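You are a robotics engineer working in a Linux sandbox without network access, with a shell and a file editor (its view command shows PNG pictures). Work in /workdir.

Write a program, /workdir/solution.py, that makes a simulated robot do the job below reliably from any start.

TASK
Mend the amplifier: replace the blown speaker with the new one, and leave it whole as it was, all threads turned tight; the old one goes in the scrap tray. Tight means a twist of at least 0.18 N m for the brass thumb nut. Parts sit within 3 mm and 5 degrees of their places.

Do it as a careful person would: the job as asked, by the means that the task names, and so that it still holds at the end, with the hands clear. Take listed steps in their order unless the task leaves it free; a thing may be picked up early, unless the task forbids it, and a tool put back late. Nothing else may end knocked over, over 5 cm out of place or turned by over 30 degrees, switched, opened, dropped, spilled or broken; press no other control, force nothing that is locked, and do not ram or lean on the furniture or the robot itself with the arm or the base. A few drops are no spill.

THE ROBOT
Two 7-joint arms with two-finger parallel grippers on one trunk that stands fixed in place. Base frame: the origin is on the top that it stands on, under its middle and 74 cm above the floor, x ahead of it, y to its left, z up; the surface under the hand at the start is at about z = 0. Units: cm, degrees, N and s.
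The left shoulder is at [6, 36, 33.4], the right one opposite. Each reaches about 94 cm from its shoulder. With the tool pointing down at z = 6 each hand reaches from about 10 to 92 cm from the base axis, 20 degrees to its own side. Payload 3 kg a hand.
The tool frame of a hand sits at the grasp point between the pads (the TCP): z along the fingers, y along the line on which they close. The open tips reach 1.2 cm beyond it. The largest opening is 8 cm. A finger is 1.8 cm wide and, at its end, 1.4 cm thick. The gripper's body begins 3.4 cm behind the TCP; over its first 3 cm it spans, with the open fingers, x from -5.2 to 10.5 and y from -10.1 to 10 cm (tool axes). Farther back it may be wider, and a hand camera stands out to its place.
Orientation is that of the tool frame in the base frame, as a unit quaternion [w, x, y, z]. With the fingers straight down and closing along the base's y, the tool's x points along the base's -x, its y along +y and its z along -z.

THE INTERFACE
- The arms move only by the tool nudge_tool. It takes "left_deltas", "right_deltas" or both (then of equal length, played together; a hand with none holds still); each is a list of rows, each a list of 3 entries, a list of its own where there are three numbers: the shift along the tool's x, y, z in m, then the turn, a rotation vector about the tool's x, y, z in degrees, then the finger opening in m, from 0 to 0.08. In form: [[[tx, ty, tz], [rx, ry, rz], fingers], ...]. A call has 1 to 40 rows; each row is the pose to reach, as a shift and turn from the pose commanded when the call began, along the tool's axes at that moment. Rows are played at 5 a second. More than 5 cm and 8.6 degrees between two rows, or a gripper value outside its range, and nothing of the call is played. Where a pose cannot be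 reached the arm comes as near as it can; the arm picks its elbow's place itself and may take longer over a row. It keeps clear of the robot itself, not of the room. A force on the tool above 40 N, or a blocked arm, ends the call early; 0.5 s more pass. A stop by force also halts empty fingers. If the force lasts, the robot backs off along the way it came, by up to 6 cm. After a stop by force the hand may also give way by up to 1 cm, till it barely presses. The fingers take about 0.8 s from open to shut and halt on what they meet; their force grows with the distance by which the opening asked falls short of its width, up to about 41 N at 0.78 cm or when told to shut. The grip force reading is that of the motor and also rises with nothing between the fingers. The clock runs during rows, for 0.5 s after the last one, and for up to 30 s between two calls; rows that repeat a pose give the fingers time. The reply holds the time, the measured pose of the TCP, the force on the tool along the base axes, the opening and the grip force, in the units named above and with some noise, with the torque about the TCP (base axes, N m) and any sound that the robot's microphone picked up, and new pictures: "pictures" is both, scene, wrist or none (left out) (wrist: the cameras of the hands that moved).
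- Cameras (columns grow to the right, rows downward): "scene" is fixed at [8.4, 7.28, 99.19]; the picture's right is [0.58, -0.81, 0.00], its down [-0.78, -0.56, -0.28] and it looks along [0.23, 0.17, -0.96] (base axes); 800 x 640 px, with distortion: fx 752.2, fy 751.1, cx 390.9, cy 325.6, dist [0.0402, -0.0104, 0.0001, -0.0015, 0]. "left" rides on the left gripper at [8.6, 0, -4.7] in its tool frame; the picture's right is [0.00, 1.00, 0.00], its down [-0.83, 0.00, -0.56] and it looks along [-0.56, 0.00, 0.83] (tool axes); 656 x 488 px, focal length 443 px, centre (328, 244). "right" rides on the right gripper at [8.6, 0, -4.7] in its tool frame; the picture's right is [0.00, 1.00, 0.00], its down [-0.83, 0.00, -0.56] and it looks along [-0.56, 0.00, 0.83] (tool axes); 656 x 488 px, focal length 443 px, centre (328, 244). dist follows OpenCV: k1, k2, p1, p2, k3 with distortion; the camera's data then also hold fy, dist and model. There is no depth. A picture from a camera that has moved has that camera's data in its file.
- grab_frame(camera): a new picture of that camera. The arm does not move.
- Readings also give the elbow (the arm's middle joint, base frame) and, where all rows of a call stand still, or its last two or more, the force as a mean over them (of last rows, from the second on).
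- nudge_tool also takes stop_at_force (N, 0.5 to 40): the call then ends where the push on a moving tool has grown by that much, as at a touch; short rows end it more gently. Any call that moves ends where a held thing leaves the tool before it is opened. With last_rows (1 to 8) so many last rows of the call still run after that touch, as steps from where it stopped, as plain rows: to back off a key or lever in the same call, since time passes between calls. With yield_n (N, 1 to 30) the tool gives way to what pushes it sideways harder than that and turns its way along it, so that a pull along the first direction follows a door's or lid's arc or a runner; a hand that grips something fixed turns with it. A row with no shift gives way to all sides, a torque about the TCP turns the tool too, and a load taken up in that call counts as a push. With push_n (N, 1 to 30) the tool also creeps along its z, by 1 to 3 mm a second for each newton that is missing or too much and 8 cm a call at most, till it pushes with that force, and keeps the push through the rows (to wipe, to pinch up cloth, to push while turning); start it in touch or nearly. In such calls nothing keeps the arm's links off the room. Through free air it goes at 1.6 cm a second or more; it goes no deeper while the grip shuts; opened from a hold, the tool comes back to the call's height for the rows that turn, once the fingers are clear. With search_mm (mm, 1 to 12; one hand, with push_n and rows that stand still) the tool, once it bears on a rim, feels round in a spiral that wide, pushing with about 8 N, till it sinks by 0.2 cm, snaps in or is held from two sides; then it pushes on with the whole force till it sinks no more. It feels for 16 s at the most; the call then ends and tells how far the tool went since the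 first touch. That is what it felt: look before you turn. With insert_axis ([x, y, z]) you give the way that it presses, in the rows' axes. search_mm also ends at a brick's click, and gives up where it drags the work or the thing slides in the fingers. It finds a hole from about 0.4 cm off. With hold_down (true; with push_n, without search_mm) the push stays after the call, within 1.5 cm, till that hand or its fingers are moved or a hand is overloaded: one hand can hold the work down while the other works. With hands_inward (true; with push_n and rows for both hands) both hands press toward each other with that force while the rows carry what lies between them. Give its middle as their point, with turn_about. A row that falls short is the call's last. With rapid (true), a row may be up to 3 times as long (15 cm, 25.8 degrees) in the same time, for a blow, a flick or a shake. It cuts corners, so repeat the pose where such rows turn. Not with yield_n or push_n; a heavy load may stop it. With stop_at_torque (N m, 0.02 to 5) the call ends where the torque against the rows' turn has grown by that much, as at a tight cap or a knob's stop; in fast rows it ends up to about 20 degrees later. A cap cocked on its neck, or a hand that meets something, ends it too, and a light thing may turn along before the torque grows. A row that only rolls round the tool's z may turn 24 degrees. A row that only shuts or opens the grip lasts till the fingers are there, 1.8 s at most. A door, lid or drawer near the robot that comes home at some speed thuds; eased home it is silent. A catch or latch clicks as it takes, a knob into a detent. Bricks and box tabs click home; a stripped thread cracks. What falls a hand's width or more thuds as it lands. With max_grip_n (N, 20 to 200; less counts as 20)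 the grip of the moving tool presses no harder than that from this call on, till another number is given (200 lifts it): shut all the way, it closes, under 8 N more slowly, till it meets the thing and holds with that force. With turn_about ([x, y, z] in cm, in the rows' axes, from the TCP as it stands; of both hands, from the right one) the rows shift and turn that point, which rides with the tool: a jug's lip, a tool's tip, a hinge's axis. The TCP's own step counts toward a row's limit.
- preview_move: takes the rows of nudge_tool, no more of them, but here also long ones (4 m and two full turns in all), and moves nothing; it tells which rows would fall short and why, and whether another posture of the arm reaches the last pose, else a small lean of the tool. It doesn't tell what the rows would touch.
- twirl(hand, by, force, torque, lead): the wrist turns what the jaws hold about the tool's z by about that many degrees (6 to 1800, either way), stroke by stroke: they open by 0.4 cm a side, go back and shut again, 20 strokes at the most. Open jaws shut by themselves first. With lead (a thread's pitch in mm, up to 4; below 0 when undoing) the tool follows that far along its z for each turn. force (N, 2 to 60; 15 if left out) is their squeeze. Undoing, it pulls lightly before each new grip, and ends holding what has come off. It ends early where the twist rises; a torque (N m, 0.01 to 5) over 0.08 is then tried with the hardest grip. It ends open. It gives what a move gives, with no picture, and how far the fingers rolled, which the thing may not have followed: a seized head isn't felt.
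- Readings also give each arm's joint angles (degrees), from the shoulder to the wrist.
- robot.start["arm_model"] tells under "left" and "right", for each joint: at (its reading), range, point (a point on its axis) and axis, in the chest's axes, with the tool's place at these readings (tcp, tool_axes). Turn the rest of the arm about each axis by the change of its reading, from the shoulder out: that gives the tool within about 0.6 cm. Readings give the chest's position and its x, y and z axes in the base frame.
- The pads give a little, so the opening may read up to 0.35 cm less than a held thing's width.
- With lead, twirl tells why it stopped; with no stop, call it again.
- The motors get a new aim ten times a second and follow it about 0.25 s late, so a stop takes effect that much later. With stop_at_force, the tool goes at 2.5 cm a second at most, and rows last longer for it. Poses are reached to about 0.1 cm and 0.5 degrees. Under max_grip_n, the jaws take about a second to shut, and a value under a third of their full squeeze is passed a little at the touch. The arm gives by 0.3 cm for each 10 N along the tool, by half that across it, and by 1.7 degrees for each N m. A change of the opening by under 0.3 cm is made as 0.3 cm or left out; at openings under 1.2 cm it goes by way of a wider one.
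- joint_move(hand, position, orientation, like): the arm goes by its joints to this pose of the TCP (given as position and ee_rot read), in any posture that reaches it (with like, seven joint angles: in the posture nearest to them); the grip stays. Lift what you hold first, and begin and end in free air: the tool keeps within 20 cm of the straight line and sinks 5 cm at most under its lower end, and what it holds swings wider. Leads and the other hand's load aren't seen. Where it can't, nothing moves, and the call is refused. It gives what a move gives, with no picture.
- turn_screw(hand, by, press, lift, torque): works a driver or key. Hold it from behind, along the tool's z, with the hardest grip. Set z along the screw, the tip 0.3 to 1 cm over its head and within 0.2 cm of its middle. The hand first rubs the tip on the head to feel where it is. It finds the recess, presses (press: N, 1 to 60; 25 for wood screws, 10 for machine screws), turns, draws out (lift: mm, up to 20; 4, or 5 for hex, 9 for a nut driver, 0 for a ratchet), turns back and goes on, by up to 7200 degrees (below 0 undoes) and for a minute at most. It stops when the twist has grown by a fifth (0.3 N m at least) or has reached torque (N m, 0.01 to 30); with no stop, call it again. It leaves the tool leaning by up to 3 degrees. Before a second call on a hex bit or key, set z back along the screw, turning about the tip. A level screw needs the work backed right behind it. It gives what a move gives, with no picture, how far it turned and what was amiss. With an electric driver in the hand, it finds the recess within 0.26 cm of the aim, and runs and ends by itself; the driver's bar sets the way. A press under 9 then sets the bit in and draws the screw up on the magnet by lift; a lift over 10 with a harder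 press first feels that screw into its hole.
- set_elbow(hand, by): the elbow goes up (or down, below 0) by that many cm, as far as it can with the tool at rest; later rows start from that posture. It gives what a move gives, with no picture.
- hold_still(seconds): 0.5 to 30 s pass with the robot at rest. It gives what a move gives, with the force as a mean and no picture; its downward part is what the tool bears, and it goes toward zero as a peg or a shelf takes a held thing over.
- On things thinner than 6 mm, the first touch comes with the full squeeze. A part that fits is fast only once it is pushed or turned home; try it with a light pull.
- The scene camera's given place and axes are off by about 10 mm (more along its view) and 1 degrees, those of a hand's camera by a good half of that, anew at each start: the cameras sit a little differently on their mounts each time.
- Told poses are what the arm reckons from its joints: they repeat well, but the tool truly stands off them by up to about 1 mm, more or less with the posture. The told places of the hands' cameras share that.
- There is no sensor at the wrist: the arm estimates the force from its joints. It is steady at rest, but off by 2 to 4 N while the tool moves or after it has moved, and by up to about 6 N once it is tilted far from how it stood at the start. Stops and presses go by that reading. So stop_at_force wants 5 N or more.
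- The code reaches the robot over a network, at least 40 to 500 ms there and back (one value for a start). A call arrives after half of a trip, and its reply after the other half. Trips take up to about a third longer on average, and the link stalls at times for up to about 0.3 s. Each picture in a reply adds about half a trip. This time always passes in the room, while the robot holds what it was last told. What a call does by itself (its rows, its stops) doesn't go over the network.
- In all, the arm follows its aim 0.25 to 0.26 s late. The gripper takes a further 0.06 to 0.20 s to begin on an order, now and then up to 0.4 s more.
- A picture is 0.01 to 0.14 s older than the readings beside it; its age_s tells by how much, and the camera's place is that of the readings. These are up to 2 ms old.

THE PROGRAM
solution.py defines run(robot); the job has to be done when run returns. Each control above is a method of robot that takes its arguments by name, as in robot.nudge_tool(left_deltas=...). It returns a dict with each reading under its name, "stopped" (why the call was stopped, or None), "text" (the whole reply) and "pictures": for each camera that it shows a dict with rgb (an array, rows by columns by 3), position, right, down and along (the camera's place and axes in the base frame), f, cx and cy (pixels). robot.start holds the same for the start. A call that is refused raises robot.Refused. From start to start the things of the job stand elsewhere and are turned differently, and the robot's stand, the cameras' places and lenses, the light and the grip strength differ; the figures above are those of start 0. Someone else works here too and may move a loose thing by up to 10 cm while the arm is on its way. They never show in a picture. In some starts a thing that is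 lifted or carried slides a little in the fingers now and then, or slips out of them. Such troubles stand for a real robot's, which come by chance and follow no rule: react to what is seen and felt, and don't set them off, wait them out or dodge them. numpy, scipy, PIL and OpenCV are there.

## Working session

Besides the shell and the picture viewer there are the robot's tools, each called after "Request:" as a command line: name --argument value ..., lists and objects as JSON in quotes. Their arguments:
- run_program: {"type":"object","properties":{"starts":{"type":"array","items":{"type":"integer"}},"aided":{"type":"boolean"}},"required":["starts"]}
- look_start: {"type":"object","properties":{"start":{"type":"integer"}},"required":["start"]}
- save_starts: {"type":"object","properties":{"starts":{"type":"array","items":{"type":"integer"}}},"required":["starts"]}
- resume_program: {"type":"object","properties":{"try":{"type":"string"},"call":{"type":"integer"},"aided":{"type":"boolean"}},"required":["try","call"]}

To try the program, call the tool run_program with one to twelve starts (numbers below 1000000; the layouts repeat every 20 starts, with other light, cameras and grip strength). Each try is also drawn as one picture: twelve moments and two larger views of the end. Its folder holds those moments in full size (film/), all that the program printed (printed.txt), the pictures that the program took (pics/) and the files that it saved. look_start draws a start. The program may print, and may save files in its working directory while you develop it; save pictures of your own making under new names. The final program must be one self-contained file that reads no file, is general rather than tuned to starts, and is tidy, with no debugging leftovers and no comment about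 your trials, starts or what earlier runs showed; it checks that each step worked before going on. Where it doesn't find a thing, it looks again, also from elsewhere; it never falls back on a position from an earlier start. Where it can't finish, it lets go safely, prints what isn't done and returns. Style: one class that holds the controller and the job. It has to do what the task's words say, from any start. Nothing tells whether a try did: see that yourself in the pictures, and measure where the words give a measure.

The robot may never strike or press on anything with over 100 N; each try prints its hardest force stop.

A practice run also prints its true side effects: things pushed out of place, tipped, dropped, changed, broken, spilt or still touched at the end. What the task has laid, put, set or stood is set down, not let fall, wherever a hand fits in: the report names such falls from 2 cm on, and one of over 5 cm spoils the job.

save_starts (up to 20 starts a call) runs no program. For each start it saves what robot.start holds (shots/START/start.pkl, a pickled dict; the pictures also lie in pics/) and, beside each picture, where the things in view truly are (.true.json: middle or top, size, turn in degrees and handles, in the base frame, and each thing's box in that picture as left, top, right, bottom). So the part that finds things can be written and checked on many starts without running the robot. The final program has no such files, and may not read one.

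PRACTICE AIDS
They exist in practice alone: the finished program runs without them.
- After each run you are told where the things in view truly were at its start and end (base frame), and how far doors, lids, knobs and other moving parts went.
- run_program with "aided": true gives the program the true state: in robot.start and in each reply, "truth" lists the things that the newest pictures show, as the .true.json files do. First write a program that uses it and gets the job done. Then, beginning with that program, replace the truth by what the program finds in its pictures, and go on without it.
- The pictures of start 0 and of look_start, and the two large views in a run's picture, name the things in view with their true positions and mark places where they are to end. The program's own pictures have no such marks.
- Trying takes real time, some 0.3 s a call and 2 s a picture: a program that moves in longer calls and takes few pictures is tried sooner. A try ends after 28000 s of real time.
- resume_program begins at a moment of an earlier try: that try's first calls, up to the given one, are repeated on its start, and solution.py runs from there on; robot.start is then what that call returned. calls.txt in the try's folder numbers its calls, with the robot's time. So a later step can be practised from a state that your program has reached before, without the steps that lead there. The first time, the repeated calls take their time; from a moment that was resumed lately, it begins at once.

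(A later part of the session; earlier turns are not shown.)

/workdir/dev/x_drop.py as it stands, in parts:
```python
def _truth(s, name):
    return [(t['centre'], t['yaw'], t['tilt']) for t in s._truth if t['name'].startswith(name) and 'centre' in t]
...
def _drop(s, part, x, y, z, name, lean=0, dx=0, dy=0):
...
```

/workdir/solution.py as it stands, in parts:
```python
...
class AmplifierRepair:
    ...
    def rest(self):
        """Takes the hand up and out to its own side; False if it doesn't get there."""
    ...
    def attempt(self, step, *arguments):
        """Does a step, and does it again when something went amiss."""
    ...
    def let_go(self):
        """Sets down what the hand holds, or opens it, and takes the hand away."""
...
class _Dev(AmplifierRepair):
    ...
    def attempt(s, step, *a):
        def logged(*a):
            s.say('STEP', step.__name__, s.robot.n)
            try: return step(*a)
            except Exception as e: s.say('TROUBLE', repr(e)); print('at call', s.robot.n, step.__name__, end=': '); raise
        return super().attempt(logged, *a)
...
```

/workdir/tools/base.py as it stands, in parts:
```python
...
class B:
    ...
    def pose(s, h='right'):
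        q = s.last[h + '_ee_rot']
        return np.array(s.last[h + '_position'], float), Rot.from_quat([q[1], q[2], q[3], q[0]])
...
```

```bash
cd /workdir; sed -n 420,860p main.py
```

```text
    def off_board(self, points):
        return self.sample(self.board.away, self.apply(np.linalg.inv(self.board.pose), points)[..., 1::-1])[0]

    def in_cabinet(self, points):
        return (abs(self.apply(np.linalg.inv(self.cabinet.pose), points)[..., :2] - (2, 0)) < (8.5, 11)).all(-1)

    def ground(self, points):
        """The height of what lies below each point: the cabinet's floor, the tray's, the table or the board."""
        in_tray = (abs(self.apply(np.linalg.inv(self.tray.pose), points)[..., :2]) < 7.5).all(-1)
        return self.level + np.select([self.in_cabinet(points), in_tray, self.off_board(points) > 1.5],
                                      [FLOOR, TRAY_FLOOR, -BOARD])

    # ------------------------------------------------------------------ controller

    @property
    def level(self):
        """The height of the work board, as the working arm reckons it."""
        return self.levels.get(self.hand, BOARD)

    def read(self, name):
        return self.reading[f'{self.hand}_{name}']

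    def tool(self):
        w, x, y, z = self.read('ee_rot')
        return self.frame(*self.read('position'), *Rotation.from_quat([x, y, z, w]).as_rotvec(degrees=True))

    def shoulder(self, hand=None):
        return np.add(self.robot.start['arm_model'][hand or self.hand]['point'][0], self.robot.start['chest position'])

    def side(self):
        return 1 if self.hand == 'left' else -1

    def bearing(self, position):
        dx, dy, _ = position - self.shoulder()
        return np.degrees(np.arctan2(dy, dx))

    def middle_yaw(self, position):
        """The tool's heading there when the wrist is in the middle of its range."""
        return self.bearing(position) + self.side() * (WRIST_MIDDLE + self.swing[self.hand])

    def roll_of(self, pose):
        """How far the wrist is from the middle of its range at this pose of the tool."""
        return self.wrap(self.heading(pose) - self.middle_yaw(pose[:3, 3]))

    def rolled(self):
        """How far the wrist is from the middle of its range now."""
        return self.side() * (self.read('joint angles')[6] - WRIST_MIDDLE)

    def range_to(self, pose, hand=None):
        return np.linalg.norm((pose[:3, 3] - self.shoulder(hand))[:2])

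    def other_hand(self):
        return 'left' if self.hand == 'right' else 'right'

    def play(self, rows, **options):
        """Plays rows of (shift, turn, opening); True if they ran to their end."""
        deltas = [[[float(v) / 100 for v in shift], [float(v) for v in turn], opening / 100]
                  for shift, turn, opening in rows]
        self.reading = self.robot.nudge_tool(**{f'{self.hand}_deltas': deltas}, **options)
        self.opening[self.hand] = rows[-1][2]
        if self.held is not None and self.read('finger_gap') < self.held.width - 0.6:
            part, self.held = self.held, None
            part.pose = self.upright(self.tool() @ self.grip)
            part.pose[2, 3] = self.level
            raise LookupError(f'the {part.name} slipped out of the fingers')
        return not self.reading['stopped']

    def jaws(self, opening, **options):
        self.play([((0, 0, 0), (0, 0, 0), opening)], **options)

    def snapshot(self):
        self.jaws(self.opening[self.hand], pictures='wrist')
        self.idle_force = self.read('contact_force')[2]
        return self.view_of(self.reading['pictures'][self.hand], self.tool(), self.read('finger_gap'))

    def load(self):
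        """How much harder the tool is pulled down than in free air, where the last picture was taken."""
        return self.idle_force - self.read('contact_force')[2]

    def move(self, goal, step=3.0, **options):
        """Moves the tool straight to a pose, rolling the way that the wrist allows; True unless stopped."""
        start = self.tool()
        turn = self.middle_yaw(goal[:3, 3]) - self.middle_yaw(start[:3, 3]) - self.rolled()
        turn += self.wrap(self.heading(goal) - self.heading(start) - turn)
        lean = Rotation.from_matrix((self.frame(rz=turn) @ start)[:3, :3].T @ goal[:3, :3]).as_rotvec(degrees=True)
        shift = (goal - start)[:3, 3]
        count = int(max(np.linalg.norm(shift) / step, (abs(turn) + np.linalg.norm(lean)) / 8)) + 1
        path = []
        for part in np.linspace(0, 1, count + 1):
            path.append(self.frame(rz=part * turn) @ start @ self.frame(0, 0, 0, *(part * lean)))
            path[-1][:3, 3] = start[:3, 3] + part * shift
        for first in range(0, count, 40):
            steps = [np.linalg.inv(path[first]) @ pose for pose in path[first + 1:first + 41]]
            rows = [(each[:3, 3], Rotation.from_matrix(each[:3, :3]).as_rotvec(degrees=True), self.opening[self.hand])
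                    for each in steps]
            if not self.play(rows, **options):
                return False
        return True

    def raised(self, pose, height):
        return self.frame(z=height) @ pose

    def travel(self, goal):
        """Goes up, across above everything on the board, and down to a pose in free air; after a bump, warily."""
        clear = self.level + HIGHEST + 1.8 + (self.held.rise if self.held is not None else TIP)
        below, drop = clear - self.tool()[2, 3], clear - goal[2, 3]
        stops = [self.raised(self.tool(), below)] if below > 0.5 else []
        stops.append(self.raised(goal, drop) if drop > 0.5 else goal)
        if not all(self.move(pose, **({'stop_at_force': 15} if self.wary else {})) for pose in stops):
            self.wary = True
            raise LookupError('the arm was stopped on its way')
        if drop > 0.5 and self.feel(goal, 12) > 0.5:
            raise LookupError('the arm could not go down')

    def feel(self, goal, force, overshoot=0.0):
        """Moves slowly up or down to a pose while the way is free; returns how far short the tool ends.

        With an overshoot, a touch is expected at the pose, and the tool creeps up to so far past it.
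        """
        for _ in range(4):
            before = self.tool()[2, 3]
            free = self.move(self.raised(goal, -overshoot), 0.2 if overshoot else 0.4, stop_at_force=force)
            short = (self.tool()[2, 3] - goal[2, 3]) * np.sign(before - goal[2, 3])
            if free or short < 0.15 or abs(before - self.tool()[2, 3]) < 0.08:
                break
        return short

    def roll(self, angle, opening, sink=0.0, pace=22, **options):
        """Sets the jaws and then rolls the tool, clockwise as seen from above, sinking by so much."""
        count = int(abs(angle) / pace) + 1
        rows = [((0, 0, sink * k / count), (0, 0, angle * k / count), opening) for k in range(count + 1)]
        return self.play(rows, **options)

    def rise(self):
        self.move(self.raised(self.tool(), max(0, REST_HEIGHT - self.tool()[2, 3])))

    def set_posture(self, swing):
        """High above the work, puts the elbow straight up, or swings it inward by this angle."""
        self.rise()
        position = self.tool()[:3, 3]
        x, y, z, w = Rotation.from_matrix(self.downward(position, self.bearing(position))[:3, :3]).as_quat()
        like = [-self.side() * self.bearing(position) - 0.95 * swing, -20 - 0.85 * swing, 0.75 * swing,
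                self.read('joint angles')[3], 0.7 * swing, 80, -0.6 * swing]
        try:
            self.reading = self.robot.joint_move(hand=self.hand, position=position.tolist(),
                                                 orientation=[w, x, y, z], like=[float(a) for a in like])
            self.swing[self.hand] = swing
        except self.robot.Refused as refusal:
            print(f'The arm keeps its posture: {refusal}')

    def keep_swing(self):
        """Lowers a swung elbow that has crept up again."""
        excess = self.read('elbow')[2] - self.shoulder()[2] - 22
        if self.swing[self.hand] and excess > 2:
            self.reading = self.robot.set_elbow(hand=self.hand, by=-float(excess))

    def rest(self):
        """Takes the hand up and out to its own side; False if it doesn't get there."""
        self.rise()
        position = (self.shoulder()[0] + 34, self.cabinet.pose[1, 3] + 42 * self.side(), REST_HEIGHT)
        self.move(self.downward(position, 0))
        if self.swing[self.hand] or abs(self.read('joint angles')[2]) > 45:
            self.set_posture(0)
        return np.linalg.norm(self.tool()[:3, 3] - position) < 8

    def make_way_for(self, hand):
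        if hand != self.hand and not any(self.rest() for _ in range(3)):
            raise RuntimeError(f'the {self.hand} arm cannot get out of the way')
        self.hand = hand

    def use(self, hand):
        """Makes this hand the working one."""
        self.make_way_for(hand)
        if hand not in self.mount:
            self.calibrate()

    # ------------------------------------------------------------------ planning

    def hands_for(self, pose):
        """The hand that works best at a place, and the other one."""
        return sorted(('left', 'right'), key=lambda hand: max(3 * (self.range_to(pose, hand) - 68),
                                                              45 - self.range_to(pose, hand)))

    def obstacles(self, without=None):
        things = [self.cabinet, self.tray, self.bar, self.old, self.new, *self.nuts]
        points = [self.apply(thing.pose, thing.body[:, :3]) for thing in things
                  if thing is not without and thing.pose is not None]
        points.append(self.apply(self.cabinet.pose, [(0, y, STUD_TOP) for y in (-STUD_Y, STUD_Y)]))
        return np.vstack(points)

    def crowding(self, tool, obstacles, opening):
        """0 if the hand has room at this pose, and more than CROWDED if it would touch something."""
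        x, y, z = self.apply(np.linalg.inv(tool), obstacles).T
        box, *blocks = (np.max([near - x, x - far, abs(y) - side], axis=0)[z < -depth].min(initial=9)
                        for near, far, side, depth in (HAND_BOX, *HAND_BLOCKS))
        half = 0.75 + 0.15 * (TIP - z)
        fingers = np.maximum(abs(x) - 1.05, abs(abs(y) - opening / 2 - half) - half)[z < TIP].min(initial=9)
        return sum(10 * max(0, 0.5 - room) + np.clip(1.0 - spare, 0, 1.5)
                   for room, spare in ((min(blocks) - 0.2, box - 0.3), (fingers, fingers)))

    def strain(self, tool, obstacles=NOWHERE, opening=0.0):
        """How unfit a pose of the tool is: 0 if it is in easy reach and the hand has room."""
        reach = np.linalg.norm(self.apply(tool, (0, 0, -FLANGE)) - self.shoulder())
        cost = max(0, 35 - reach) / 3 + max(0, reach - 78) + max(0, abs(self.roll_of(tool)) - ROLL_RANGE)
        cost += max(0, CRAMPED - self.range_to(tool, self.other_hand())) / 3
        corners = self.apply(tool, HAND_CORNERS)
        cost += max(0, np.minimum(corners[:, 0] - self.front - 1, 30 - corners[:, 2]).max())
        return cost + self.crowding(tool, obstacles, opening)

    def grasp(self, part, pose, turn, lean=0.0, shift=0.0, lift=0.0):
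        """The tool's pose for gripping a part; a leaning hand stays higher, as a corner of its fingers dips."""
        dip = 0.9 * abs(np.sin(np.radians(lean))) - TIP * (1 - np.cos(np.radians(lean)))
        return self.downward(self.apply(pose, (0, shift, part.rise + dip + lift)), self.heading(pose) + turn, lean)

    def best_grasp(self, part, goal=None, grips=((0, 0, 0),)):
        """The way to grip a part that suits both where it lies and where it is to go."""
        obstacles = self.obstacles(part)
        poses = [part.pose] if goal is None or not part.period else [part.pose, goal]

        def cost(way):
            _, lean, shift, _ = way
            return abs(lean) / 100 + abs(shift) / 10 + sum(
                self.strain(tool, obstacles, part.open) + (self.roll_of(tool) / 200) ** 2
                for tool in (self.grasp(part, pose, *way) for pose in poses))

        turns = (90, 270) if part is self.bar else range(0, 360, 10)
        return self.grasp(part, part.pose, *min(((turn, *grip) for turn in turns for grip in grips), key=cost))

    def free_place(self, part, taken=NOWHERE, reserved=NOWHERE):
        """A bare place on the board, near the part's own, where the hand has room to set it down.

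        The part keeps away from taken and from reserved points, the hand only from taken ones.
        """
        rim = np.c_[part.sketch[:, :2] + 0.4 * part.sketch[:, 4:6], np.zeros(len(part.sketch))]
        obstacles = np.vstack([self.obstacles(part), taken])
        avoided = np.vstack([obstacles, reserved])[:, :2]
        best, lowest = None, np.inf
        for x, y in np.argwhere(self.board.bare):
            for yaw in (0, 90) if part is self.bar else (0,):
                local = self.frame(x + 0.5, y + 0.5, rz=yaw)
                pose = self.board.pose @ local
                cost = np.linalg.norm((pose - part.pose)[:2, 3]) / 10
                if cost > lowest or not self.sample(self.board.bare, self.apply(local, rim)[:, 1::-1])[0].all():
                    continue
                if np.linalg.norm(self.apply(pose, rim)[:, None, :2] - avoided, axis=2).min() < 0.8:
                    continue
                for turn in (90, 270) if part is self.bar else range(0, 360, 30):
                    tool = self.grasp(part, pose, turn)
                    total = cost + self.strain(tool, obstacles, part.open) + abs(self.roll_of(tool)) / 300
                    if total < lowest:
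                        best, lowest = pose, total
        if best is None:
            raise RuntimeError(f'there is no room on the board for the {part.name}')
        return best

    def viewpoint(self, target, distance, yaw, lean):
        """The tool's pose from which the hand camera looks at a point."""
        tool = self.downward((0, 0, 0), yaw, lean)
        along = self.apply(tool @ self.frame(ry=-CAMERA_LEAN), UP)
        tool[:3, 3] = target - distance * along - self.apply(tool, CAMERA_AT)
        return tool

    def look(self, target, distance, yaws=range(0, 360, 30), lean=CAMERA_LEAN):
        """Takes a picture of a point, from the easiest of the given headings."""
        roll = self.roll_of(self.tool())
        options = [(self.viewpoint(target, distance, yaw, each), abs(each - lean) / 30)
                   for yaw in yaws for each in (0, 17, CAMERA_LEAN)]
        self.travel(min(options, key=lambda o: self.strain(o[0]) + o[1] + abs(self.roll_of(o[0]) - roll) / 200)[0])
        return self.snapshot()

    # ------------------------------------------------------------------ finding things

    def calibrate(self):
        """Finds how this hand's camera sits on its mount, from pictures of the cabinet from several sides."""
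        self.mount[self.hand] = np.zeros(6)
        sightings = []
        for roll, lean, distance in ((-45, 34, 44), (-45, 34, 25), (-125, 0, 25), (-45, 17, 28), (45, 0, 26),
                                     (130, 0, 34), (130, 17, 25)):
            middle = self.apply(self.cabinet.pose, (2, 0, HIGHEST))
            view = self.look(middle, distance, [self.middle_yaw(middle) - self.side() * roll], lean)
            fit = self.spot(view, self.cabinet, self.upright(self.cabinet.pose), 2.9, 4, UNCALIBRATED)
            if fit is None:
                sightings = []
                self.find(self.cabinet)
                continue
            sightings.append(fit.edges)
            self.solve_mount(sightings)
        if len(sightings) < 4:
            del self.mount[self.hand]
            raise LookupError('the cabinet was seen from too few sides')

    def solve_mount(self, sightings):
        guess = self.upright(self.cabinet.pose)

        def residuals(values):
            mount, pose = self.frame(*values[:6]), guess @ self.frame(*values[6:9], rz=values[9])
            misses = [self.misses(edges, pose, edges.view.told @ mount) for edges in sightings]
            return np.r_[0.25 * self.soften(np.concatenate(misses), 2.5) * 2.5, values[:6] / 0.6,
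                         (pose[2, 3] - BOARD) / 0.2]

        values = least_squares(residuals, np.r_[self.mount[self.hand], np.zeros(4)], max_nfev=60).x
        self.mount[self.hand] = values[:6]
        self.cabinet.pose = guess @ self.frame(*values[6:9], rz=values[9])
        self.levels[self.hand] = self.cabinet.pose[2, 3]

    def find(self, thing, turn=180):
        """Looks for a thing above its last known place, then from higher up and all round; returns the picture."""
        for distance, dx, dy in ((34, 0, 0), (46, 0, 0), (40, 0, 16), (40, 0, -16), (40, -10, 0), (28, 0, 0)):
            guess = self.upright(self.cabinet.pose if thing.pose is None else thing.pose)
            guess[2, 3] = self.level
            view = self.look(guess[:3, 3] + (dx, dy, 0), distance)
            for shape in thing.shapes:
                vars(thing).update(shape)
                if self.spot(view, thing, guess, 30, 45 if thing is self.cabinet else turn):
                    return view
        raise RuntimeError(f'the {thing.name} was not found')

    def survey(self):
        """Finds the cabinet, the tray and room on the board."""
        guess = self.board_in_scene()
        places = ([] if guess is None else [guess]) + [np.array([35, y, BOARD]) for y in (0, 30, -30)]
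        whole = SimpleNamespace(**vars(self.cabinet))
        whole.sketch = np.vstack([whole.sketch, self.moved(self.bar.sketch[::2], lift=BAR_LEVEL)])
        for place in places:
            self.cabinet.pose = self.frame(*place)
            looker, self.hand = self.hands_for(self.cabinet.pose)
            self.make_way_for(looker)
            self.rise()
            if self.spot(self.look(place, 48, [0]), whole, self.frame(*place), 20, 180, UNCALIBRATED):
                break
        else:
            raise RuntimeError('the amplifier was not found')
        self.cabinet.pose = whole.pose
        self.worker = self.hands_for(whole.pose)[0]
        self.use(self.worker)
        view = self.look(self.apply(self.cabinet.pose, (2, 0, 0)), 50, [self.heading(self.cabinet.pose)])
        for thing in (self.tray, self.new):
            if not self.spot(view, thing, self.upright(self.cabinet.pose), 36, thing.period / 2):
                self.find(thing, thing.period / 2)
        self.map_board(view)
        self.rest()
        for part in (self.old, self.bar, *self.nuts):
            part.pose, part.located = self.seat(part), True
        self.new.located = False

    def seat(self, part):
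        """Where a part belongs in the cabinet."""
        if self.is_nut(part):
            return self.cabinet.pose @ self.frame(0, part.stud, NUT_LEVEL)
        return self.cabinet.pose @ self.frame(z=BAR_LEVEL if part is self.bar else FLOOR)

    def misfit(self, part):
        """How far a part is from its seat: sideways, in height, turned and tilted."""
        error = np.linalg.inv(self.seat(part)) @ part.pose
        turn = self.wrap(self.heading(error), 180 if part is self.bar else 360) if part.period else 0
        return np.array([np.hypot(*error[:2, 3]), abs(error[2, 3]), abs(turn), self.tilt(error)])

    def is_seated(self, part):
        return (self.misfit(part) < (0.25, 0.3, 3.5, 4)).all()

    def is_scrapped(self):
        return (abs((np.linalg.inv(self.tray.pose) @ self.old.pose)[:3, 3]) < (2.6, 2.6, 1.2)).all()

    # ------------------------------------------------------------------ handling parts

    def resting(self, part):
        """The part's pose, upright and on the surface that it evidently stands on."""
        pose = self.upright(part.pose)
        levels = np.array([self.level, self.ground(pose[:3, 3]), self.seat(part)[2, 3]])
        if abs(levels - pose[2, 3]).min() < 0.3:
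            pose[2, 3] = levels[abs(levels - pose[2, 3]).argmin()]
        return pose

    def approach(self, part, goal):
        """Brings the open hand above a part and sees that it is there; returns the pose to grip it in."""
        part.pose = expected = self.resting(part)
        tool = self.best_grasp(part, goal)
        view = self.hover(part, tool)
        if not self.spot(view, part, expected, 1.5, 10) or np.linalg.norm((part.pose - expected)[:3, 3]) > 1.0:
            raise LookupError(f'the {part.name} is not where it was')
        part.pose = self.resting(part)
        return part.pose @ np.linalg.inv(expected) @ tool

    def hover(self, part, tool):
        self.opening[self.hand], part.located = part.open, False
        self.travel(self.raised(tool, HOVER))
        return self.snapshot()

    def take(self, part, tool):
        """Lowers the open fingers round a part, shuts them and lifts it."""
        part.located = False
        if self.feel(tool, 8) < 0.65:
            self.jaws(part.squeeze)
            if abs(self.read('finger_gap') - part.width) < 0.3:
                if not self.lift(part):
                    raise LookupError(f'the {part.name} is stuck')
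                return
            self.jaws(part.open)
        self.move(self.raised(self.tool(), HOVER))
        raise LookupError(f'the fingers missed the {part.name}')

    def lift(self, part):
        """Lifts the part that the fingers have shut on clear of where it was; False if it doesn't come alone."""
        start = self.tool()
        self.held, self.grip = part, np.linalg.inv(start) @ part.pose
        if self.feel(self.raised(start, 2.8), 14) < 0.5 and self.load() < 9:
            return True
        self.feel(start, 14)
        self.release()
        return False

    def locate(self, part):
        """Turns to the hand that is to take a part, and looks for the part unless it is known where it lies."""
        if part is not self.new:
            self.use(self.worker)
        elif not self.in_cabinet(part.pose[:3, 3]):
            self.use(self.hands_for(part.pose)[0])
        if not part.located:
            self.find(part)

    def is_awkward(self, part):
        """Whether an upright hand can't take a part as it lies."""
        if self.in_cabinet(part.pose[:3, 3]):
            return self.is_nut(part)
        if part.magnet:
            return self.range_to(part.pose) < CRAMPED
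        return part.toppled or self.strain(self.best_grasp(part), self.obstacles(part), part.open) > CROWDED

    def pick(self, part, goal):
        if self.held is part:
            return
        self.locate(part)
        if self.is_awkward(part):
            self.draw_out(part)
            self.locate(part)
        if part.magnet and self.range_to(goal) < CRAMPED:
            self.set_posture(SWING)
        self.take(part, self.approach(part, goal))

    def draw_out(self, part):
```

```bash
cd /workdir; sed -n 860,1300p main.py
```

```text
    def draw_out(self, part):
        """Moves an awkwardly lying part to a free place."""
        part.pose = self.resting(part)
        tool = self.best_grasp(part, None, part.awkward_grips)
        if part.toppled or self.is_nut(part) and self.strain(tool, self.obstacles(part), part.open) > CROWDED:
            self.drag(part)
            raise LookupError(f'the {part.name} lay where the fingers could not take it')
        self.hover(part, tool)
        self.take(part, tool)
        self.park(part)

    def way_out(self, nut, obstacles):
        """The shift that gives a nut most room; one that stands on its rim has to go along its axis."""
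        def cost(shift):
            path = nut.pose[:3, 3] + np.outer((0.25, 0.5, 0.75, 1), shift)
            gaps = np.linalg.norm(path[:, None, :2] - obstacles[:, :2], axis=-1).min(1)
            askew = abs(shift @ nut.pose[:3, 0]) / np.linalg.norm(shift) if nut.toppled else 0
            strain = min(self.strain(self.grasp(nut, self.frame(*path[-1]), turn, *grip), obstacles, nut.open)
                         for turn in range(0, 360, 30) for grip in nut.awkward_grips)
            return 40 * np.maximum(0, 1.3 - gaps).sum() + 20 * askew + strain + np.linalg.norm(
                path[-1] - nut.place[:3, 3]) / 3

        return min(np.vstack([self.circle(length, 0, 0, ANY, 16)[:, :3] for length in (2, 3.5)]), key=cost)

    def drag(self, nut):
        """Presses the shut fingertips on a nut and drags it aside, which tips it over if it stands on its rim."""
        obstacles = self.obstacles(nut)
        shift = self.frame(*self.way_out(nut, obstacles))
        top = self.apply(nut.pose, (nut.outline[:, 2].max() + TIP) * UP)
        offsets = self.circle(0.5 if nut.toppled else 1.0, 0, 0, ANY, 8)[:, :2] * (1, 1.6)
        tool = min((self.downward(top, yaw) @ self.frame(*offset) for yaw in range(0, 360, 15)
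                    for offset in ((0, 0), *offsets)),
                   key=lambda tool: self.strain(tool, obstacles) + self.strain(shift @ tool, obstacles))
        self.opening[self.hand], nut.located = 0.0, False
        self.travel(self.raised(tool, 1.0))
        push = max(1.0, 4.5 + self.read('contact_force')[2])
        if self.feel(tool, 5, 0.4) < 0.5:
            self.move(shift @ self.tool(), 0.2, push_n=push)
        self.move(self.raised(self.tool(), HOVER))

    def release(self):
        """Opens the fingers, rises and returns a picture of the part."""
        part, self.held = self.held, None
        part.pose = self.tool() @ self.grip
        self.jaws(self.read('finger_gap') + 1.2)
        self.move(self.raised(self.tool(), HOVER), 1.5)
        return self.snapshot()

    def carry(self, goal):
        """Brings the held part to a pose and looks how it lies in the fingers; returns the picture."""
        part = self.held
        self.travel(goal @ np.linalg.inv(self.grip))
        view = self.snapshot()
        if not self.measure_grip(view):
            self.park(part)
            raise LookupError(f'the {part.name} did not lie in the fingers as it should')
        return view

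    def park(self, part):
        """Lowers the held part onto its place outside the cabinet till it stands, and lets go."""
        if part.place is None:
            part.place = self.free_place(part)
        obstacles = self.obstacles(part)

        def cost(pose):
            tool = pose @ np.linalg.inv(self.grip)
            return self.strain(tool, obstacles, part.open) + abs(self.roll_of(tool) - self.rolled()) / 300

        goal = min((part.place @ self.frame(rz=turn) for turn in range(0, 360, 180 if part is self.bar else 10)),
                   key=cost)
        self.travel(self.raised(goal, 3.5) @ np.linalg.inv(self.grip))
        slack = 0.8 if self.measure_grip(self.snapshot()) else 2.5
        tool = goal @ np.linalg.inv(self.grip)
        self.feel(self.raised(tool, 1.0), 7)
        if self.feel(tool, 7, 0.6) > slack:
            self.move(self.raised(self.tool(), HOVER))
            part.place = self.free_place(part, self.apply(goal, part.outline[:, :3]))
            raise LookupError(f'something is in the way of the {part.name}')
        if not self.spot(self.release(), part, goal, 1.5, 10):
            self.find(part)

    def line_up(self, part, height):
        """Holds a part above its seat and measures both, in one picture if it can; returns the tool's goal."""
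        if not self.spot_cabinet(self.carry(self.raised(self.turned_seat(part), height))):
            self.find(self.cabinet)
            self.spot_cabinet(self.carry(self.raised(self.turned_seat(part), height)))
        return self.turned_seat(part) @ np.linalg.inv(self.grip)

    def sits(self, part, view):
        """Whether a part is on its seat, by this picture or else by one from farther off."""
        if not (self.spot_cabinet(view) and self.spot(view, part, self.seat(part), 1.5, 10)):
            if not self.spot(self.find(self.cabinet), part, self.seat(part), 1.5, 10):
                return False
        return self.is_seated(part)

    def turned_seat(self, part):
        """The held part's goal; a nut is turned so that the wrist has room to screw it on."""
        seat = self.upright(self.seat(part))
        if self.is_nut(part):
            seat = seat @ self.frame(rz=70 - self.roll_of(seat @ np.linalg.inv(self.grip)))
        return seat

    # ------------------------------------------------------------------ threads

    def thread_holds(self, nut):
        """Pulls lightly at the gripped nut to feel whether it is on the thread."""
        start, pulled = self.tool()[2, 3], 0
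        for pull in (0.3, 0.1, 0.1, 0.15, 0.15):
            pulled += pull
            self.play([((0, 0, -pull), (0, 0, 0), nut.squeeze)] * 2)
            if self.load() > 5:
                break
            if self.tool()[2, 3] - start > 0.2:
                return False
        self.play([((0, 0, pulled), (0, 0, 0), nut.squeeze)])
        return True

    def round_nut(self, nut, level, yaw):
        """The pose of the tool round a nut whose foot is at this level of its stud."""
        return self.downward(self.apply(self.cabinet.pose, (0, nut.stud, level + nut.rise)), yaw)

    def regrip(self, nut, level, roll):
        """Opens the fingers and rolls them round the nut to the start of a stroke."""
        self.roll(self.rolled() - roll, nut.open)
        if not self.move(self.round_nut(nut, level, self.heading(self.tool()))):
            raise LookupError('the hand was stopped at the nut')

    def reach_nut(self, nut):
        """Brings the open fingers round a nut on its stud; returns the level of the nut's foot."""
        self.use(self.worker)
        self.opening[self.hand] = nut.open
        for _ in range(3):
            yaw = self.middle_yaw(self.seat(nut)[:3, 3])
            self.travel(self.raised(self.round_nut(nut, NUT_LEVEL, yaw), 5))
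            view = self.snapshot()
            if self.spot_cabinet(view) and self.spot(view, nut, self.seat(nut), 0.8, 0) and self.misfit(nut)[0] < 0.5:
                level = np.clip((np.linalg.inv(self.cabinet.pose) @ nut.pose)[2, 3], NUT_LEVEL, THREAD_START)
                if self.feel(self.round_nut(nut, level, yaw), 8) < 0.35:
                    return level
            self.find(self.cabinet)
        raise LookupError('the fingers could not be brought round the nut')

    def unscrew(self, nut):
        level = self.reach_nut(nut)
        for _ in range(16):
            self.regrip(nut, level, -STROKE / 2)
            self.roll(-STROKE, nut.squeeze, -PITCH * STROKE / 360)
            if abs(self.read('finger_gap') - nut.width) > 0.3:
                break
            if not self.thread_holds(nut):
                nut.pose = self.upright(self.tool() @ self.frame(z=nut.rise, ry=180))
                nut.on_stud = nut.located = False
                if self.lift(nut):
                    return
                nut.on_stud = True
                break
            level = min(THREAD_START, level + PITCH * STROKE / 360)
        self.jaws(nut.open)
        raise LookupError('the nut did not come off')

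    def start_on_stud(self, nut):
        """Slips the held nut over its stud and turns it till the thread has taken it."""
        for dx, dy in OFFSETS:
            tool = self.raised(self.line_up(nut, 3.5), THREAD_START - NUT_LEVEL) @ self.frame(dx, dy)
            if np.linalg.norm(self.grip[:3, 3] - nut.rise * UP) > 0.3:
                self.park(nut)
                raise LookupError('the nut has slid in the fingers')
            self.move(self.raised(tool, 1.3), 1.0)
            self.move(self.raised(tool, 0.65), 0.3)
            self.move(self.raised(tool, -0.08), 0.15)
            if self.tool()[2, 3] - tool[2, 3] < 0.27:
                self.roll(180, nut.squeeze, PITCH / 2)
                if self.thread_holds(nut):
                    self.held, nut.on_stud = None, True
                    return
                self.roll(-200, nut.squeeze)
            self.feel(self.raised(self.tool(), 1.5), 12)
        self.park(nut)
        raise LookupError('the nut did not find its thread')

    def run_down(self, nut, level, angle):
        """Turns a nut on by one stroke, as long as it goes easily; returns the level that it has come to."""
        self.regrip(nut, level, STROKE / 2)
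        sink = min(PITCH * angle / 360, level - NUT_LEVEL)
        return level - sink if self.roll(angle, nut.squeeze, sink, stop_at_torque=0.3) else NUT_LEVEL

    def twist(self, nut):
        """Turns the gripped nut on till it prises the jaws apart, and lets go; returns the twist that it bore."""
        narrowest = np.inf
        for _ in range(16):
            self.roll(4, nut.squeeze)
            narrowest = min(narrowest, self.read('finger_gap'))
            if narrowest < nut.width and self.read('finger_gap') > narrowest + 0.05:
                loaded = self.read('moment')[2]
                self.jaws(nut.open)
                return loaded - self.read('moment')[2]
        return 0.0

    def leave(self, nut):
        self.jaws(nut.open)
        self.move(self.raised(self.tool(), 4), 1.5)
        nut.pose = self.seat(nut)

    # ------------------------------------------------------------------ the job

    def in_tray(self):
        return self.frame(*self.tray.pose[:2, 3], self.level + TRAY_FLOOR, rz=self.heading(self.old.pose))

    def plan_places(self):
        """Chooses where the bar and the nuts will wait; the bar comes last and leaves first."""
        taken = self.apply(self.in_tray(), self.old.body[:, :3])
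        self.bar.place = self.free_place(self.bar, taken)
        fingers = self.box(-3.7, 3.7, 1.2, 0, 0, ANY, 0, 0.5)
        reserved = self.apply(self.bar.place, np.vstack([self.bar.body, fingers])[:, :3])
        for nut in self.nuts:
            nut.place = self.free_place(nut, taken, reserved)
            taken = np.vstack([taken, self.apply(nut.place, nut.body[:, :3])])

    def put_aside(self, part):
        """Takes a part to its waiting place, unless it has come to lie there."""
        if self.held is not part:
            self.locate(part)
            if not part.toppled and np.linalg.norm((part.pose - part.place)[:3, 3]) < 0.7:
                return
        self.pick(part, part.place)
        self.park(part)

    def is_buried(self, nut):
        """Whether a loose nut has fallen into the cabinet or out of sight, so that the bar has to come off first."""
        if self.held is nut:
            return False
        try:
            self.locate(nut)
        except RuntimeError:
            return True
        return self.in_cabinet(nut.pose[:3, 3]) and nut.pose[2, 3] < self.level + BAR_LEVEL - 1

    def take_off_nut(self, nut):
        if nut.on_stud:
            self.unscrew(nut)
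        if not self.is_buried(nut):
            self.put_aside(nut)

    def gather_nuts(self):
        for nut in self.nuts:
            self.attempt(self.put_aside, nut)

    def scrap_old(self):
        self.old.place = self.in_tray()
        self.pick(self.old, self.old.place)
        view = self.carry(self.frame(*(5 * self.tool()[:2, 0]), 11) @ self.old.place)
        if not self.spot(view, self.tray, self.upright(self.tray.pose), 2.9, 8):
            self.find(self.tray)
        self.old.place = self.in_tray()
        self.park(self.old)
        if not self.is_scrapped():
            raise LookupError('the blown speaker does not stand in the tray')

    def fit_part(self, part):
        """Puts the new speaker on its seat, or the clamp bar over the studs."""
        self.pick(part, self.seat(part))
        foot = FLOOR if part is self.new else BAR_LEVEL
        for dx, dy in OFFSETS[:8]:
            tool = self.line_up(part, HIGHEST + 2 - foot) @ self.frame(dx, dy)
            meeting = 1.0 if part is self.new else STUD_TOP - foot
            self.feel(self.raised(tool, meeting + 1.2), 10)
            self.keep_swing()
            self.move(self.raised(tool, meeting + 0.35), 0.3)
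            if self.feel(tool, 11, 0.25) < 0.3:
                if not self.sits(part, self.release()):
                    raise LookupError(f'the {part.name} does not sit right')
                return
            self.feel(self.raised(tool, meeting + 1.2), 14)
        raise LookupError(f'the {part.name} does not go down')

    def fit_nut(self, nut):
        if nut.on_stud:
            return
        if self.is_buried(nut):
            self.to_do[1:1] = self.opening_up() + self.closing_up()
            return
        self.pick(nut, self.seat(nut))
        self.start_on_stud(nut)
        level = THREAD_START - PITCH / 2
        while level > NUT_LEVEL + 2 * PITCH:
            level = self.run_down(nut, level, STROKE)
        self.leave(nut)

    def tighten_nut(self, nut):
        level = self.reach_nut(nut)
        for _ in range(12):
            level = self.run_down(nut, level, STROKE - 65)
            if level < NUT_LEVEL + 0.01 and self.twist(nut) > TIGHT:
                return self.leave(nut)
        self.leave(nut)
        raise LookupError('the nut did not come tight')

    def inspect(self):
        """Looks over the finished work."""
        view = self.find(self.cabinet)
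        for part in (self.new, *self.nuts):
            if not self.sits(part, view):
                raise LookupError(f'the {part.name} does not sit right')
        self.find(self.old)
        self.find(self.tray)
        if not self.is_scrapped():
            self.scrap_old()

    def attempt(self, step, *arguments):
        """Does a step, and does it again when something went amiss."""
        for _ in range(ATTEMPTS):
            try:
                return step(*arguments)
            except LookupError as trouble:
                print(f'{str(trouble).capitalize()}.')
        raise RuntimeError('a step failed again and again')

    def let_go(self):
        """Sets down what the hand holds, or opens it, and takes the hand away."""
        try:
            if self.held is not None:
                self.park(self.held)
        except (LookupError, RuntimeError):
            pass
        self.held = None
        self.jaws(min(8.0, self.read('finger_gap') + 1.1))

    def opening_up(self):
        return [('take off the first nut', self.take_off_nut, self.nuts[0]),
                ('take off the second nut', self.take_off_nut, self.nuts[1]),
                ('take off the clamp bar', self.put_aside, self.bar)]

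    def closing_up(self):
        return [('have both nuts at hand', self.gather_nuts),
                ('fit the clamp bar', self.fit_part, self.bar),
                ('fit the second nut', self.fit_nut, self.nuts[1]),
                ('fit the first nut', self.fit_nut, self.nuts[0])]

    def mend(self):
        first, second = self.nuts
        self.to_do = [
            ('find the amplifier', self.survey),
            ('find room for the parts', self.plan_places),
            *self.opening_up(),
            ('put the blown speaker in the tray', self.scrap_old),
            ('clear the cabinet', self.gather_nuts),
            ('fit the new speaker', self.fit_part, self.new),
            *self.closing_up(),
            ('tighten the first nut', self.tighten_nut, first),
            ('tighten the second nut', self.tighten_nut, second),
            ('check the first nut', self.tighten_nut, first),
            ('look over the work', self.inspect),
        ]
        try:
            while self.to_do:
                self.attempt(*self.to_do[0][1:])
                self.to_do.pop(0)
            print('The amplifier is mended.')
        except (RuntimeError, self.robot.Refused) as trouble:
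            print(f'Stopped: {trouble}. Not done: {"; ".join(step[0] for step in self.to_do)}.')
            self.let_go()
        self.rest()


def run(robot):
    AmplifierRepair(robot).mend()
```

```bash
cd /workdir; cp main.py dev/main_v6.py; cat dev/build.sh; cat dev/sum.sh; cat dev/x_drop.py; cat dev/wrap.py | head -90; ls; ls runs 2>/dev/null | tail -5
```

```text
cd /workdir; cat main.py dev/wrap.py $1 > solution.py; python -c "import ast;ast.parse(open('solution.py').read())"; python -m pyflakes main.py 2>/dev/null
for r in "$@"; do f=runs/$r/log.txt; echo $r tw $(grep "# twist" $f | awk '{printf "%.2f ", $3}') "| nut" $(grep -c "grip thumb nut" $f) "bar" $(grep -c "grip clamp" $f) "old" $(grep -c "grip blown" $f) "new" $(grep -c "grip new" $f) "reach" $(grep -c "out of reach" $f) "spotF" $(grep -c "# spot.* False" $f) "cabF" $(grep -c "# cab False" $f) $(grep "misfit new" $f | head -1 | cut -c24-); done

def _truth(s, name):
    return [(t['centre'], t['yaw'], t['tilt']) for t in s._truth if t['name'].startswith(name) and 'centre' in t]
_snap = _Dev.snapshot
def _snapshot(s):
    v = _snap(s); s._truth = s.reading.get('truth') or []
    if getattr(s, '_report', None): print('   landed', _truth(s, s._report)); s._report = None
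    return v
_Dev.snapshot = _snapshot
def _drop(s, part, x, y, z, name, lean=0, dx=0, dy=0):
    s.attempt(s.pick, part, part.place if part.place is not None else part.pose)
    t = s.downward((x, y, z), s.heading(s.tool()), lean)
    s.travel(t)
    d = np.linalg.inv(t)[:3, :3] @ (dx, dy, 0)
    s.held = None
    s.play([(d * k, (0, 0, 0), part.squeeze if k < 1 else part.open) for k in (0, 1, 2)])
    part.pose = s.frame(x, y, s.level); part.located = False; s._report = name
    print('drop', x, y, z, 'call', s.robot.n)
def _mend(s):
    s.attempt(s.survey); s.attempt(s.plan_places)
    nut = s.nuts[0]
    s.attempt(s.take_off_nut, nut)
    try:
        for a in _DROPS:
            _drop(s, nut, *a)
            s.attempt(s.put_aside, nut)
            print('   back', s.robot.n, _truth(s, 'brass'))
        s.attempt(s.fit_nut, nut); s.attempt(s.tighten_nut, nut)
    except RuntimeError as e: print(e); s.let_go()
    s.rest()
_Dev.mend = _mend
_DROPS = [(28, 5.0, 12.5, "brass"), (26, 6.9, 12.5, "brass"), (22.6, 20, 12.5, "brass"), (29.2, 0, 12.5, "brass"), (31, 6.0, 12.5, "brass"), (27, 10.5, 12.5, "brass")]

# ---------------- development wrapper (not in the final file)
import pickle as _pk, time as _tm, traceback as _tb, zlib as _z
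np.set_printoptions(precision=2, suppress=True, linewidth=200)
class _Spy:
    def __init__(s, r): s.r = r; s.start = r.start; s.Refused = r.Refused; s.log = []; s.n = 0; s.views = []
    def __getattr__(s, name):
        f = getattr(s.r, name)
        def g(**k):
            out = f(**k); s.n += 1
            extra = [l for l in out['text'].split('\n') if l and not l.startswith(('left_', 'right_', 'chest', 'clock'))]
            h = 'left' if 'left_deltas' in k or k.get('hand') == 'left' else 'right'
            o = {a: b for a, b in k.items() if 'deltas' not in a}
            if h + '_position' in out:
                s.log.append('%d t=%.1f %s %s n=%d %s p=%s F=%s M=%s gap=%s g=%s j=%s el=%s %s' % (s.n, out['clock'], h[0], name[:5], len(k.get(h + '_deltas', [])), o, out[h + '_position'], out[h + '_contact_force'], out[h + '_moment'], out[h + '_finger_gap'], out[h + '_grasp_force'], [round(j) for j in out[h + '_joint angles']], [round(e) for e in out[h + '_elbow']], ' | '.join(extra)[:400]))
            return out
        return g
def _ps(T):
    if T is None: return 'None'
    return '%s%s' % (T[:3, 3], Rotation.from_matrix(T[:3, :3]).as_euler('xyz', degrees=True).round(1))
class _Dev(AmplifierRepair):
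    def say(s, *a): s.robot.log.append('   # ' + ' '.join(str(x) for x in a))
    def snapshot(s):
        v = super().snapshot(); p = s.reading['pictures'][s.hand]
        s.robot.views.append(dict(n=s.robot.n, hand=s.hand, pic={k: x for k, x in p.items() if k != 'rgb'}, png=cv2.imencode('.jpg', p['rgb'], [1, 97, cv2.IMWRITE_JPEG_SAMPLING_FACTOR, cv2.IMWRITE_JPEG_SAMPLING_FACTOR_444])[1], tool=v.tool, gap=v.gap, mount=s.mount.get(s.hand, np.zeros(6)).copy(), held=s.held and s.held.name, grip=s.grip, level=s.level, truth=s.reading.get('truth'),
            poses={k: t.pose for k, t in dict(cab=s.cabinet, tray=s.tray, bar=s.bar, old=s.old, new=s.new, n0=s.nuts[0], n1=s.nuts[1]).items()}))
        if s.reading.get('truth'): s.say('truth', [(t['name'][:7], t['centre'], t['yaw'], t['tilt']) for t in s.reading['truth'] if 'centre' in t and t['name'][:5] in ('brass', 'clamp', 'blown', 'new s', 'pract')])
        return v
    def fit(s, *a):
        f = super().fit(*a); s._f = f; s._sh = getattr(s, '_sh', []) + ['%.2f/%d' % (f.share, f.edges.seen)]; return f
    def spot(s, view, thing, *a):
        s._sh = []; r = super().spot(view, thing, *a); s.say('spot', thing.name, bool(r), _ps(s._f.pose if not r else thing.pose), s._sh); return r
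    def spot_cabinet(s, view):
        s._sh = []; r = super().spot_cabinet(view); s.say('cab', r, _ps(s._f.pose), s._sh); return r
    def measure_grip(s, view):
        s._sh = []
        try: return super().measure_grip(view)
        finally: s.say('grip', s.held.name, _ps(s.grip @ s.frame(ry=180)), s._sh)
    def solve_mount(s, S):
        super().solve_mount(S); s.say('mount', s.mount[s.hand], _ps(s.cabinet.pose), [round(float(np.median(abs(s.misses(e, s.cabinet.pose, e.view.told @ s.frame(*s.mount[s.hand]))))), 2) for e in S])
    def misfit(s, part):
        r = super().misfit(part); s.say('misfit', part.name, r); return r
    def twist(s, *a):
        r = super().twist(*a); s.say('twist', r, s.read('finger_gap')); return r
    def attempt(s, step, *a):
        def logged(*a):
            s.say('STEP', step.__name__, s.robot.n)
            try: return step(*a)
            except Exception as e: s.say('TROUBLE', repr(e)); print('at call', s.robot.n, step.__name__, end=': '); raise
        return super().attempt(logged, *a)
def run(robot):
    spy = _Spy(robot); job = _Dev(spy); t = _tm.process_time()
    try:
        job.mend()
        _after(job)
    except Exception: print(_tb.format_exc()[-900:])
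    finally:
        open('log.txt', 'w').write('\n'.join(spy.log)); _pk.dump(spy.views, open('views.pkl', 'wb')); print('cpu', round(_tm.process_time() - t))
def _after(job): pass
dev
main.py
out
pics
runs
shots
solution.py
start0
tools
027_start2
027_start21
027_start3
027_start6
027_start7
```

```bash
cd /workdir; cat > dev/x_flip.py <<'EOF'

def _mend(s):
    s.attempt(s.survey); s.attempt(s.plan_places)
    nut = s.nuts[0]
    s.attempt(s.take_off_nut, nut)
    rng = np.random.default_rng(int(abs(s.new.pose[1, 3]) * 1000))
    try:
        for k in range(7):
            a = [(28, 5.0), (26, 6.9), (22.6, 20), (29.2, 0), (31, 6.0)][rng.integers(5)]
            _drop(s, nut, a[0] + rng.uniform(-.3, .3), a[1] + rng.uniform(-.3, .1), 12.5, 'brass')
            s.attempt(s.put_aside, nut)
            tr = _truth(s, 'brass')
            print('   back', s.robot.n, tr)
            if any(t[2] > 150 for t in tr): break
        s.attempt(s.fit_nut, nut); s.attempt(s.tighten_nut, nut)
        s.attempt(s.tighten_nut, nut)
    except RuntimeError as e: print(e); s.let_go()
    s.rest()
_Dev.mend = _mend
EOF
sh dev/build.sh "dev/x_drop.py dev/x_flip.py"; tail -3 solution.py
```

```text
    except RuntimeError as e: print(e); s.let_go()
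    s.rest()
_Dev.mend = _mend
```

Request:
run_program --starts '[2,5,9]' --aided true

```text
start 2: the program ran to its end; ended at 241 s after 105 calls; force stops 0; side effects: none; picture: runs/028_start2/film.png
truly, at the start (base frame, cm): new speaker middle [33.7, 50.0, 3.4], turned -79.0 degrees; clamp bar middle [30.0, 19.0, 7.6], turned -90.0 degrees; brass thumb nut middle [30.0, 25.8, 8.6], turned -90.0 degrees; brass thumb nut middle [30.0, 12.2, 8.6], turned -90.0 degrees; blown speaker middle [30.4, 19.0, 4.6], turned -90.0 degrees; scrap tray top [37.0, -3.2, 1.3], turned -90.0 degrees; speaker change leaflet middle [60.4, 19.5, 13.3], turned -90.0 degrees; blue pedal lead middle [31.4, 65.3, 0.4]; scrap tray middle [37.0, -3.2, 2.0], turned -90.0 degrees; blue patch plug middle [20.5, 63.2, 0.7], turned -90.0 degrees; red pedal lead middle [31.4, 73.7, 0.4]; practice amplifier cabinet middle [32.6, 19.0, 4.9], turned -90.0 degrees; amplifier work board middle [32.0, 19.0, 0.5], turned -90.0 degrees; drum pad set volume knob middle [81.1, -7.0, 8.4], turned to 0.0 degrees (shut 0.0, open 270.0)
truly, at the end (base frame, cm): new speaker middle [33.7, 50.0, 3.4], turned -79.0 degrees; clamp bar middle [30.0, 19.0, 7.6], turned -90.0 degrees; brass thumb nut middle [30.0, 25.8, 8.6], turned -90.0 degrees; brass thumb nut middle [43.5, 3.7, 2.5], turned 180.0 degrees; blown speaker middle [30.4, 19.0, 4.6], turned -90.0 degrees; scrap tray top [37.1, -3.2, 1.3], turned -90.0 degrees; blue pedal lead middle [31.4, 65.3, 0.4]; yellow pedal lead middle [31.4, -27.3, 0.4]; red pedal lead middle [31.4, 73.7, 0.4]; green pedal lead middle [31.4, -35.7, 0.4]; yellow patch plug middle [20.5, -25.2, 0.7], turned -90.0 degrees; scrap tray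 middle [37.1, -3.2, 2.0], turned -90.0 degrees
truly, parts that move: drum pad set volume knob turns from 0 (shut) to 270 (open) degrees: 0 at the start, 0 to 0 on the way, 0 at the end
drop 29.433860841174315 -0.2066995985902651 12.5 call 90
   landed [([30.0, 25.8, 8.6], -90.0, 0), ([43.5, 3.7, 2.5], 180.0, 90)]
at call 102 put_aside: the thumb nut was not found
cpu 29

start 5: the program ran to its end; ended at 405 s after 204 calls; force stops 0; side effects: none; picture: runs/028_start5/film.png
truly, at the start (base frame, cm): new speaker middle [28.2, 42.5, 3.4], turned 151.0 degrees; clamp bar middle [30.0, 19.0, 7.6], turned -90.0 degrees; brass thumb nut middle [30.0, 25.8, 8.6], turned -90.0 degrees; brass thumb nut middle [30.0, 12.2, 8.6], turned -90.0 degrees; blown speaker middle [30.4, 19.0, 4.6], turned -90.0 degrees; scrap tray top [37.0, -3.2, 1.3], turned -90.0 degrees; speaker change leaflet middle [60.2, 22.3, 13.3], turned -88.0 degrees; scrap tray middle [37.0, -3.2, 2.0], turned -90.0 degrees; drum pad set volume knob middle [81.1, -7.0, 8.4], turned to 0.0 degrees (shut 0.0, open 270.0); practice amplifier cabinet middle [32.6, 19.0, 4.9], turned -90.0 degrees; amplifier work board middle [32.0, 19.0, 0.5], turned -90.0 degrees
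truly, at the end (base frame, cm): new speaker middle [28.2, 42.5, 3.4], turned 151.0 degrees; clamp bar middle [30.0, 19.0, 7.6], turned -90.0 degrees; brass thumb nut middle [30.0, 25.8, 8.6], turned -90.0 degrees; brass thumb nut middle [25.7, -5.4, 1.5], turned 68.0 degrees; blown speaker middle [30.4, 19.0, 4.6], turned -90.0 degrees; scrap tray top [28.4, 3.2, 5.4], turned 0.0 degrees; yellow pedal lead middle [31.4, -27.3, 0.4]; green pedal lead middle [31.4, -35.7, 0.4]; yellow patch plug middle [20.5, -25.2, 0.7], turned -90.0 degrees; yellow patch plug middle [20.5, -29.4, 0.7], turned -90.0 degrees; green patch plug middle [20.5, -33.6, 0.7], turned -90.0 degrees; scrap tray middle [28.4, 2.8, 6.0], turned 0.0 degrees; green patch plug middle [20.5, -37.8, 0.7], turned -90.0 degrees
truly, parts that move: drum pad set volume knob turns from 0 (shut) to 270 (open) degrees: 0 at the start, 0 to 0 on the way, 0 at the end
drop 28.93669673143942 -0.21374201999454429 12.5 call 84
   landed [([30.0, 25.8, 8.6], -90.0, 0), ([27.6, -0.3, 1.5], -18.0, 180)]
at call 98 put_aside: The thumb nut slipped out of the fingers.
at call 109 put_aside: The fingers missed the thumb nut.
at call 118 put_aside: The fingers missed the thumb nut.
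at call 127 put_aside: The fingers missed the thumb nut.
at call 136 put_aside: The fingers missed the thumb nut.
at call 145 put_aside: The fingers missed the thumb nut.
at call 154 put_aside: The fingers missed the thumb nut.
at call 163 put_aside: The fingers missed the thumb nut.
at call 172 put_aside: The fingers missed the thumb nut.
at call 181 put_aside: The fingers missed the thumb nut.
at call 190 put_aside: The fingers missed the thumb nut.
at call 199 put_aside: The fingers missed the thumb nut.
a step failed again and again
cpu 30

start 9: the program ran to its end; ended at 4401 s after 3097 calls; force stops 0; side effects: none; picture: runs/028_start9/film.png
truly, at the start (base frame, cm): new speaker middle [41.6, 47.3, 3.4], turned -98.0 degrees; clamp bar middle [30.0, 19.0, 7.6], turned -90.0 degrees; brass thumb nut middle [30.0, 25.8, 8.6], turned -90.0 degrees; brass thumb nut middle [30.0, 12.2, 8.6], turned -90.0 degrees; blown speaker middle [30.4, 19.0, 4.6], turned -90.0 degrees; scrap tray top [37.0, -3.2, 1.3], turned -90.0 degrees; drum pad set volume knob middle [81.1, -7.0, 8.4], turned to 0.0 degrees (shut 0.0, open 270.0); speaker change leaflet middle [59.8, 20.3, 13.3], turned -89.0 degrees; practice amplifier cabinet middle [32.7, 19.0, 4.9], turned -90.0 degrees; drum pad set power switch middle [80.6, -22.0, 9.0], turned to -0.0 degrees (shut 0.0, open 36.0); amplifier work board middle [32.0, 19.0, 0.5], turned -90.0 degrees; drum pad set middle [93.0, -3.0, 4.8], turned -90.0 degrees; snare pad middle [95.0, 12.0, 8.5], slid to -0.0 (shut 0.0, open 0.3); tom pad middle [98.5, -4.5, 8.5], slid to -0.0 (shut 0.0, open 0.3); blue pedal lead middle [31.4, 65.3, 0.4]; scrap tray middle [37.0, -3.2, 2.0], turned -90.0 degrees
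truly, at the end (base frame, cm): new speaker middle [41.6, 47.4, 3.4], turned -98.0 degrees; clamp bar middle [30.0, 18.5, 7.6], turned -90.0 degrees; brass thumb nut middle [30.0, 25.4, 8.6], turned -88.0 degrees; brass thumb nut middle [30.1, 11.7, 8.6], turned 2.0 degrees; blown speaker middle [30.5, 18.6, 4.6], turned -90.0 degrees; scrap tray top [37.0, -3.2, 1.3], turned -90.0 degrees; blue pedal lead middle [31.4, 65.3, 0.4]; yellow pedal lead middle [31.4, -27.3, 0.4]; red pedal lead middle [31.4, 73.7, 0.4]; green pedal lead middle [31.4, -35.7, 0.4]; blue patch plug middle [20.5, 67.4, 0.7], turned -90.0 degrees; yellow patch plug middle [20.5, -25.2, 0.7], turned -90.0 degrees; scrap tray middle [37.0, -3.2, 2.0], turned -90.0 degrees; blue patch plug middle [20.5, 63.2, 0.7], turned -90.0 degrees; yellow patch plug middle [20.5, -29.4, 0.7], turned -90.0 degrees; green patch plug middle [20.5, -33.6, 0.7], turned -90.0 degrees
truly, parts that move: drum pad set volume knob turns from 0 (shut) to 270 (open) degrees: 0 at the start, 0 to 0 on the way, 0 at the end; drum pad set power switch turns from 0 (shut) to 36 (open) degrees: -0 at the start, -0 to -0 on the way, -0 at the end; snare pad slides from 0 (shut) to 3 (open) mm: -0 at the start, -0 to -0 on the way, -0 at the end; tom pad slides from 0 (shut) to 3 (open) mm: -0 at the start, -0 to -0 on the way, -0 at the end; cymbal pad slides from 0 (shut) to 3 (open) mm: -0 at the start, -0 to -0 on the way, -0 at the end
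drop 22.76448830846793 19.829899457741686 12.5 call 84
   landed [([30.0, 25.8, 8.6], -90.0, 0), ([20.9, 19.8, 1.5], -12.0, 180)]
at call 99 put_aside: The thumb nut lay where the fingers could not take it.
at call 113 put_aside: The thumb nut lay where the fingers could not take it.
   back 147 [([30.0, 25.7, 8.6], -90.0, 0), ([25.8, -5.0, 1.5], -13.0, 180)]
at call 268 fit_nut: The nut did not find its thread.
at call 577 tighten_nut: The nut did not come tight.
at call 810 tighten_nut: The nut did not come tight.
at call 1043 tighten_nut: The nut did not come tight.
at call 1260 tighten_nut: The nut did not come tight.
at call 1477 tighten_nut: The nut did not come tight.
at call 1710 tighten_nut: The nut did not come tight.
at call 1943 tighten_nut: The nut did not come tight.
at call 2176 tighten_nut: The nut did not come tight.
at call 2409 tighten_nut: The nut did not come tight.
at call 2642 tighten_nut: The nut did not come tight.
at call 2875 tighten_nut: The nut did not come tight.
at call 3092 tighten_nut: The nut did not come tight.
a step failed again and again
cpu 50
```

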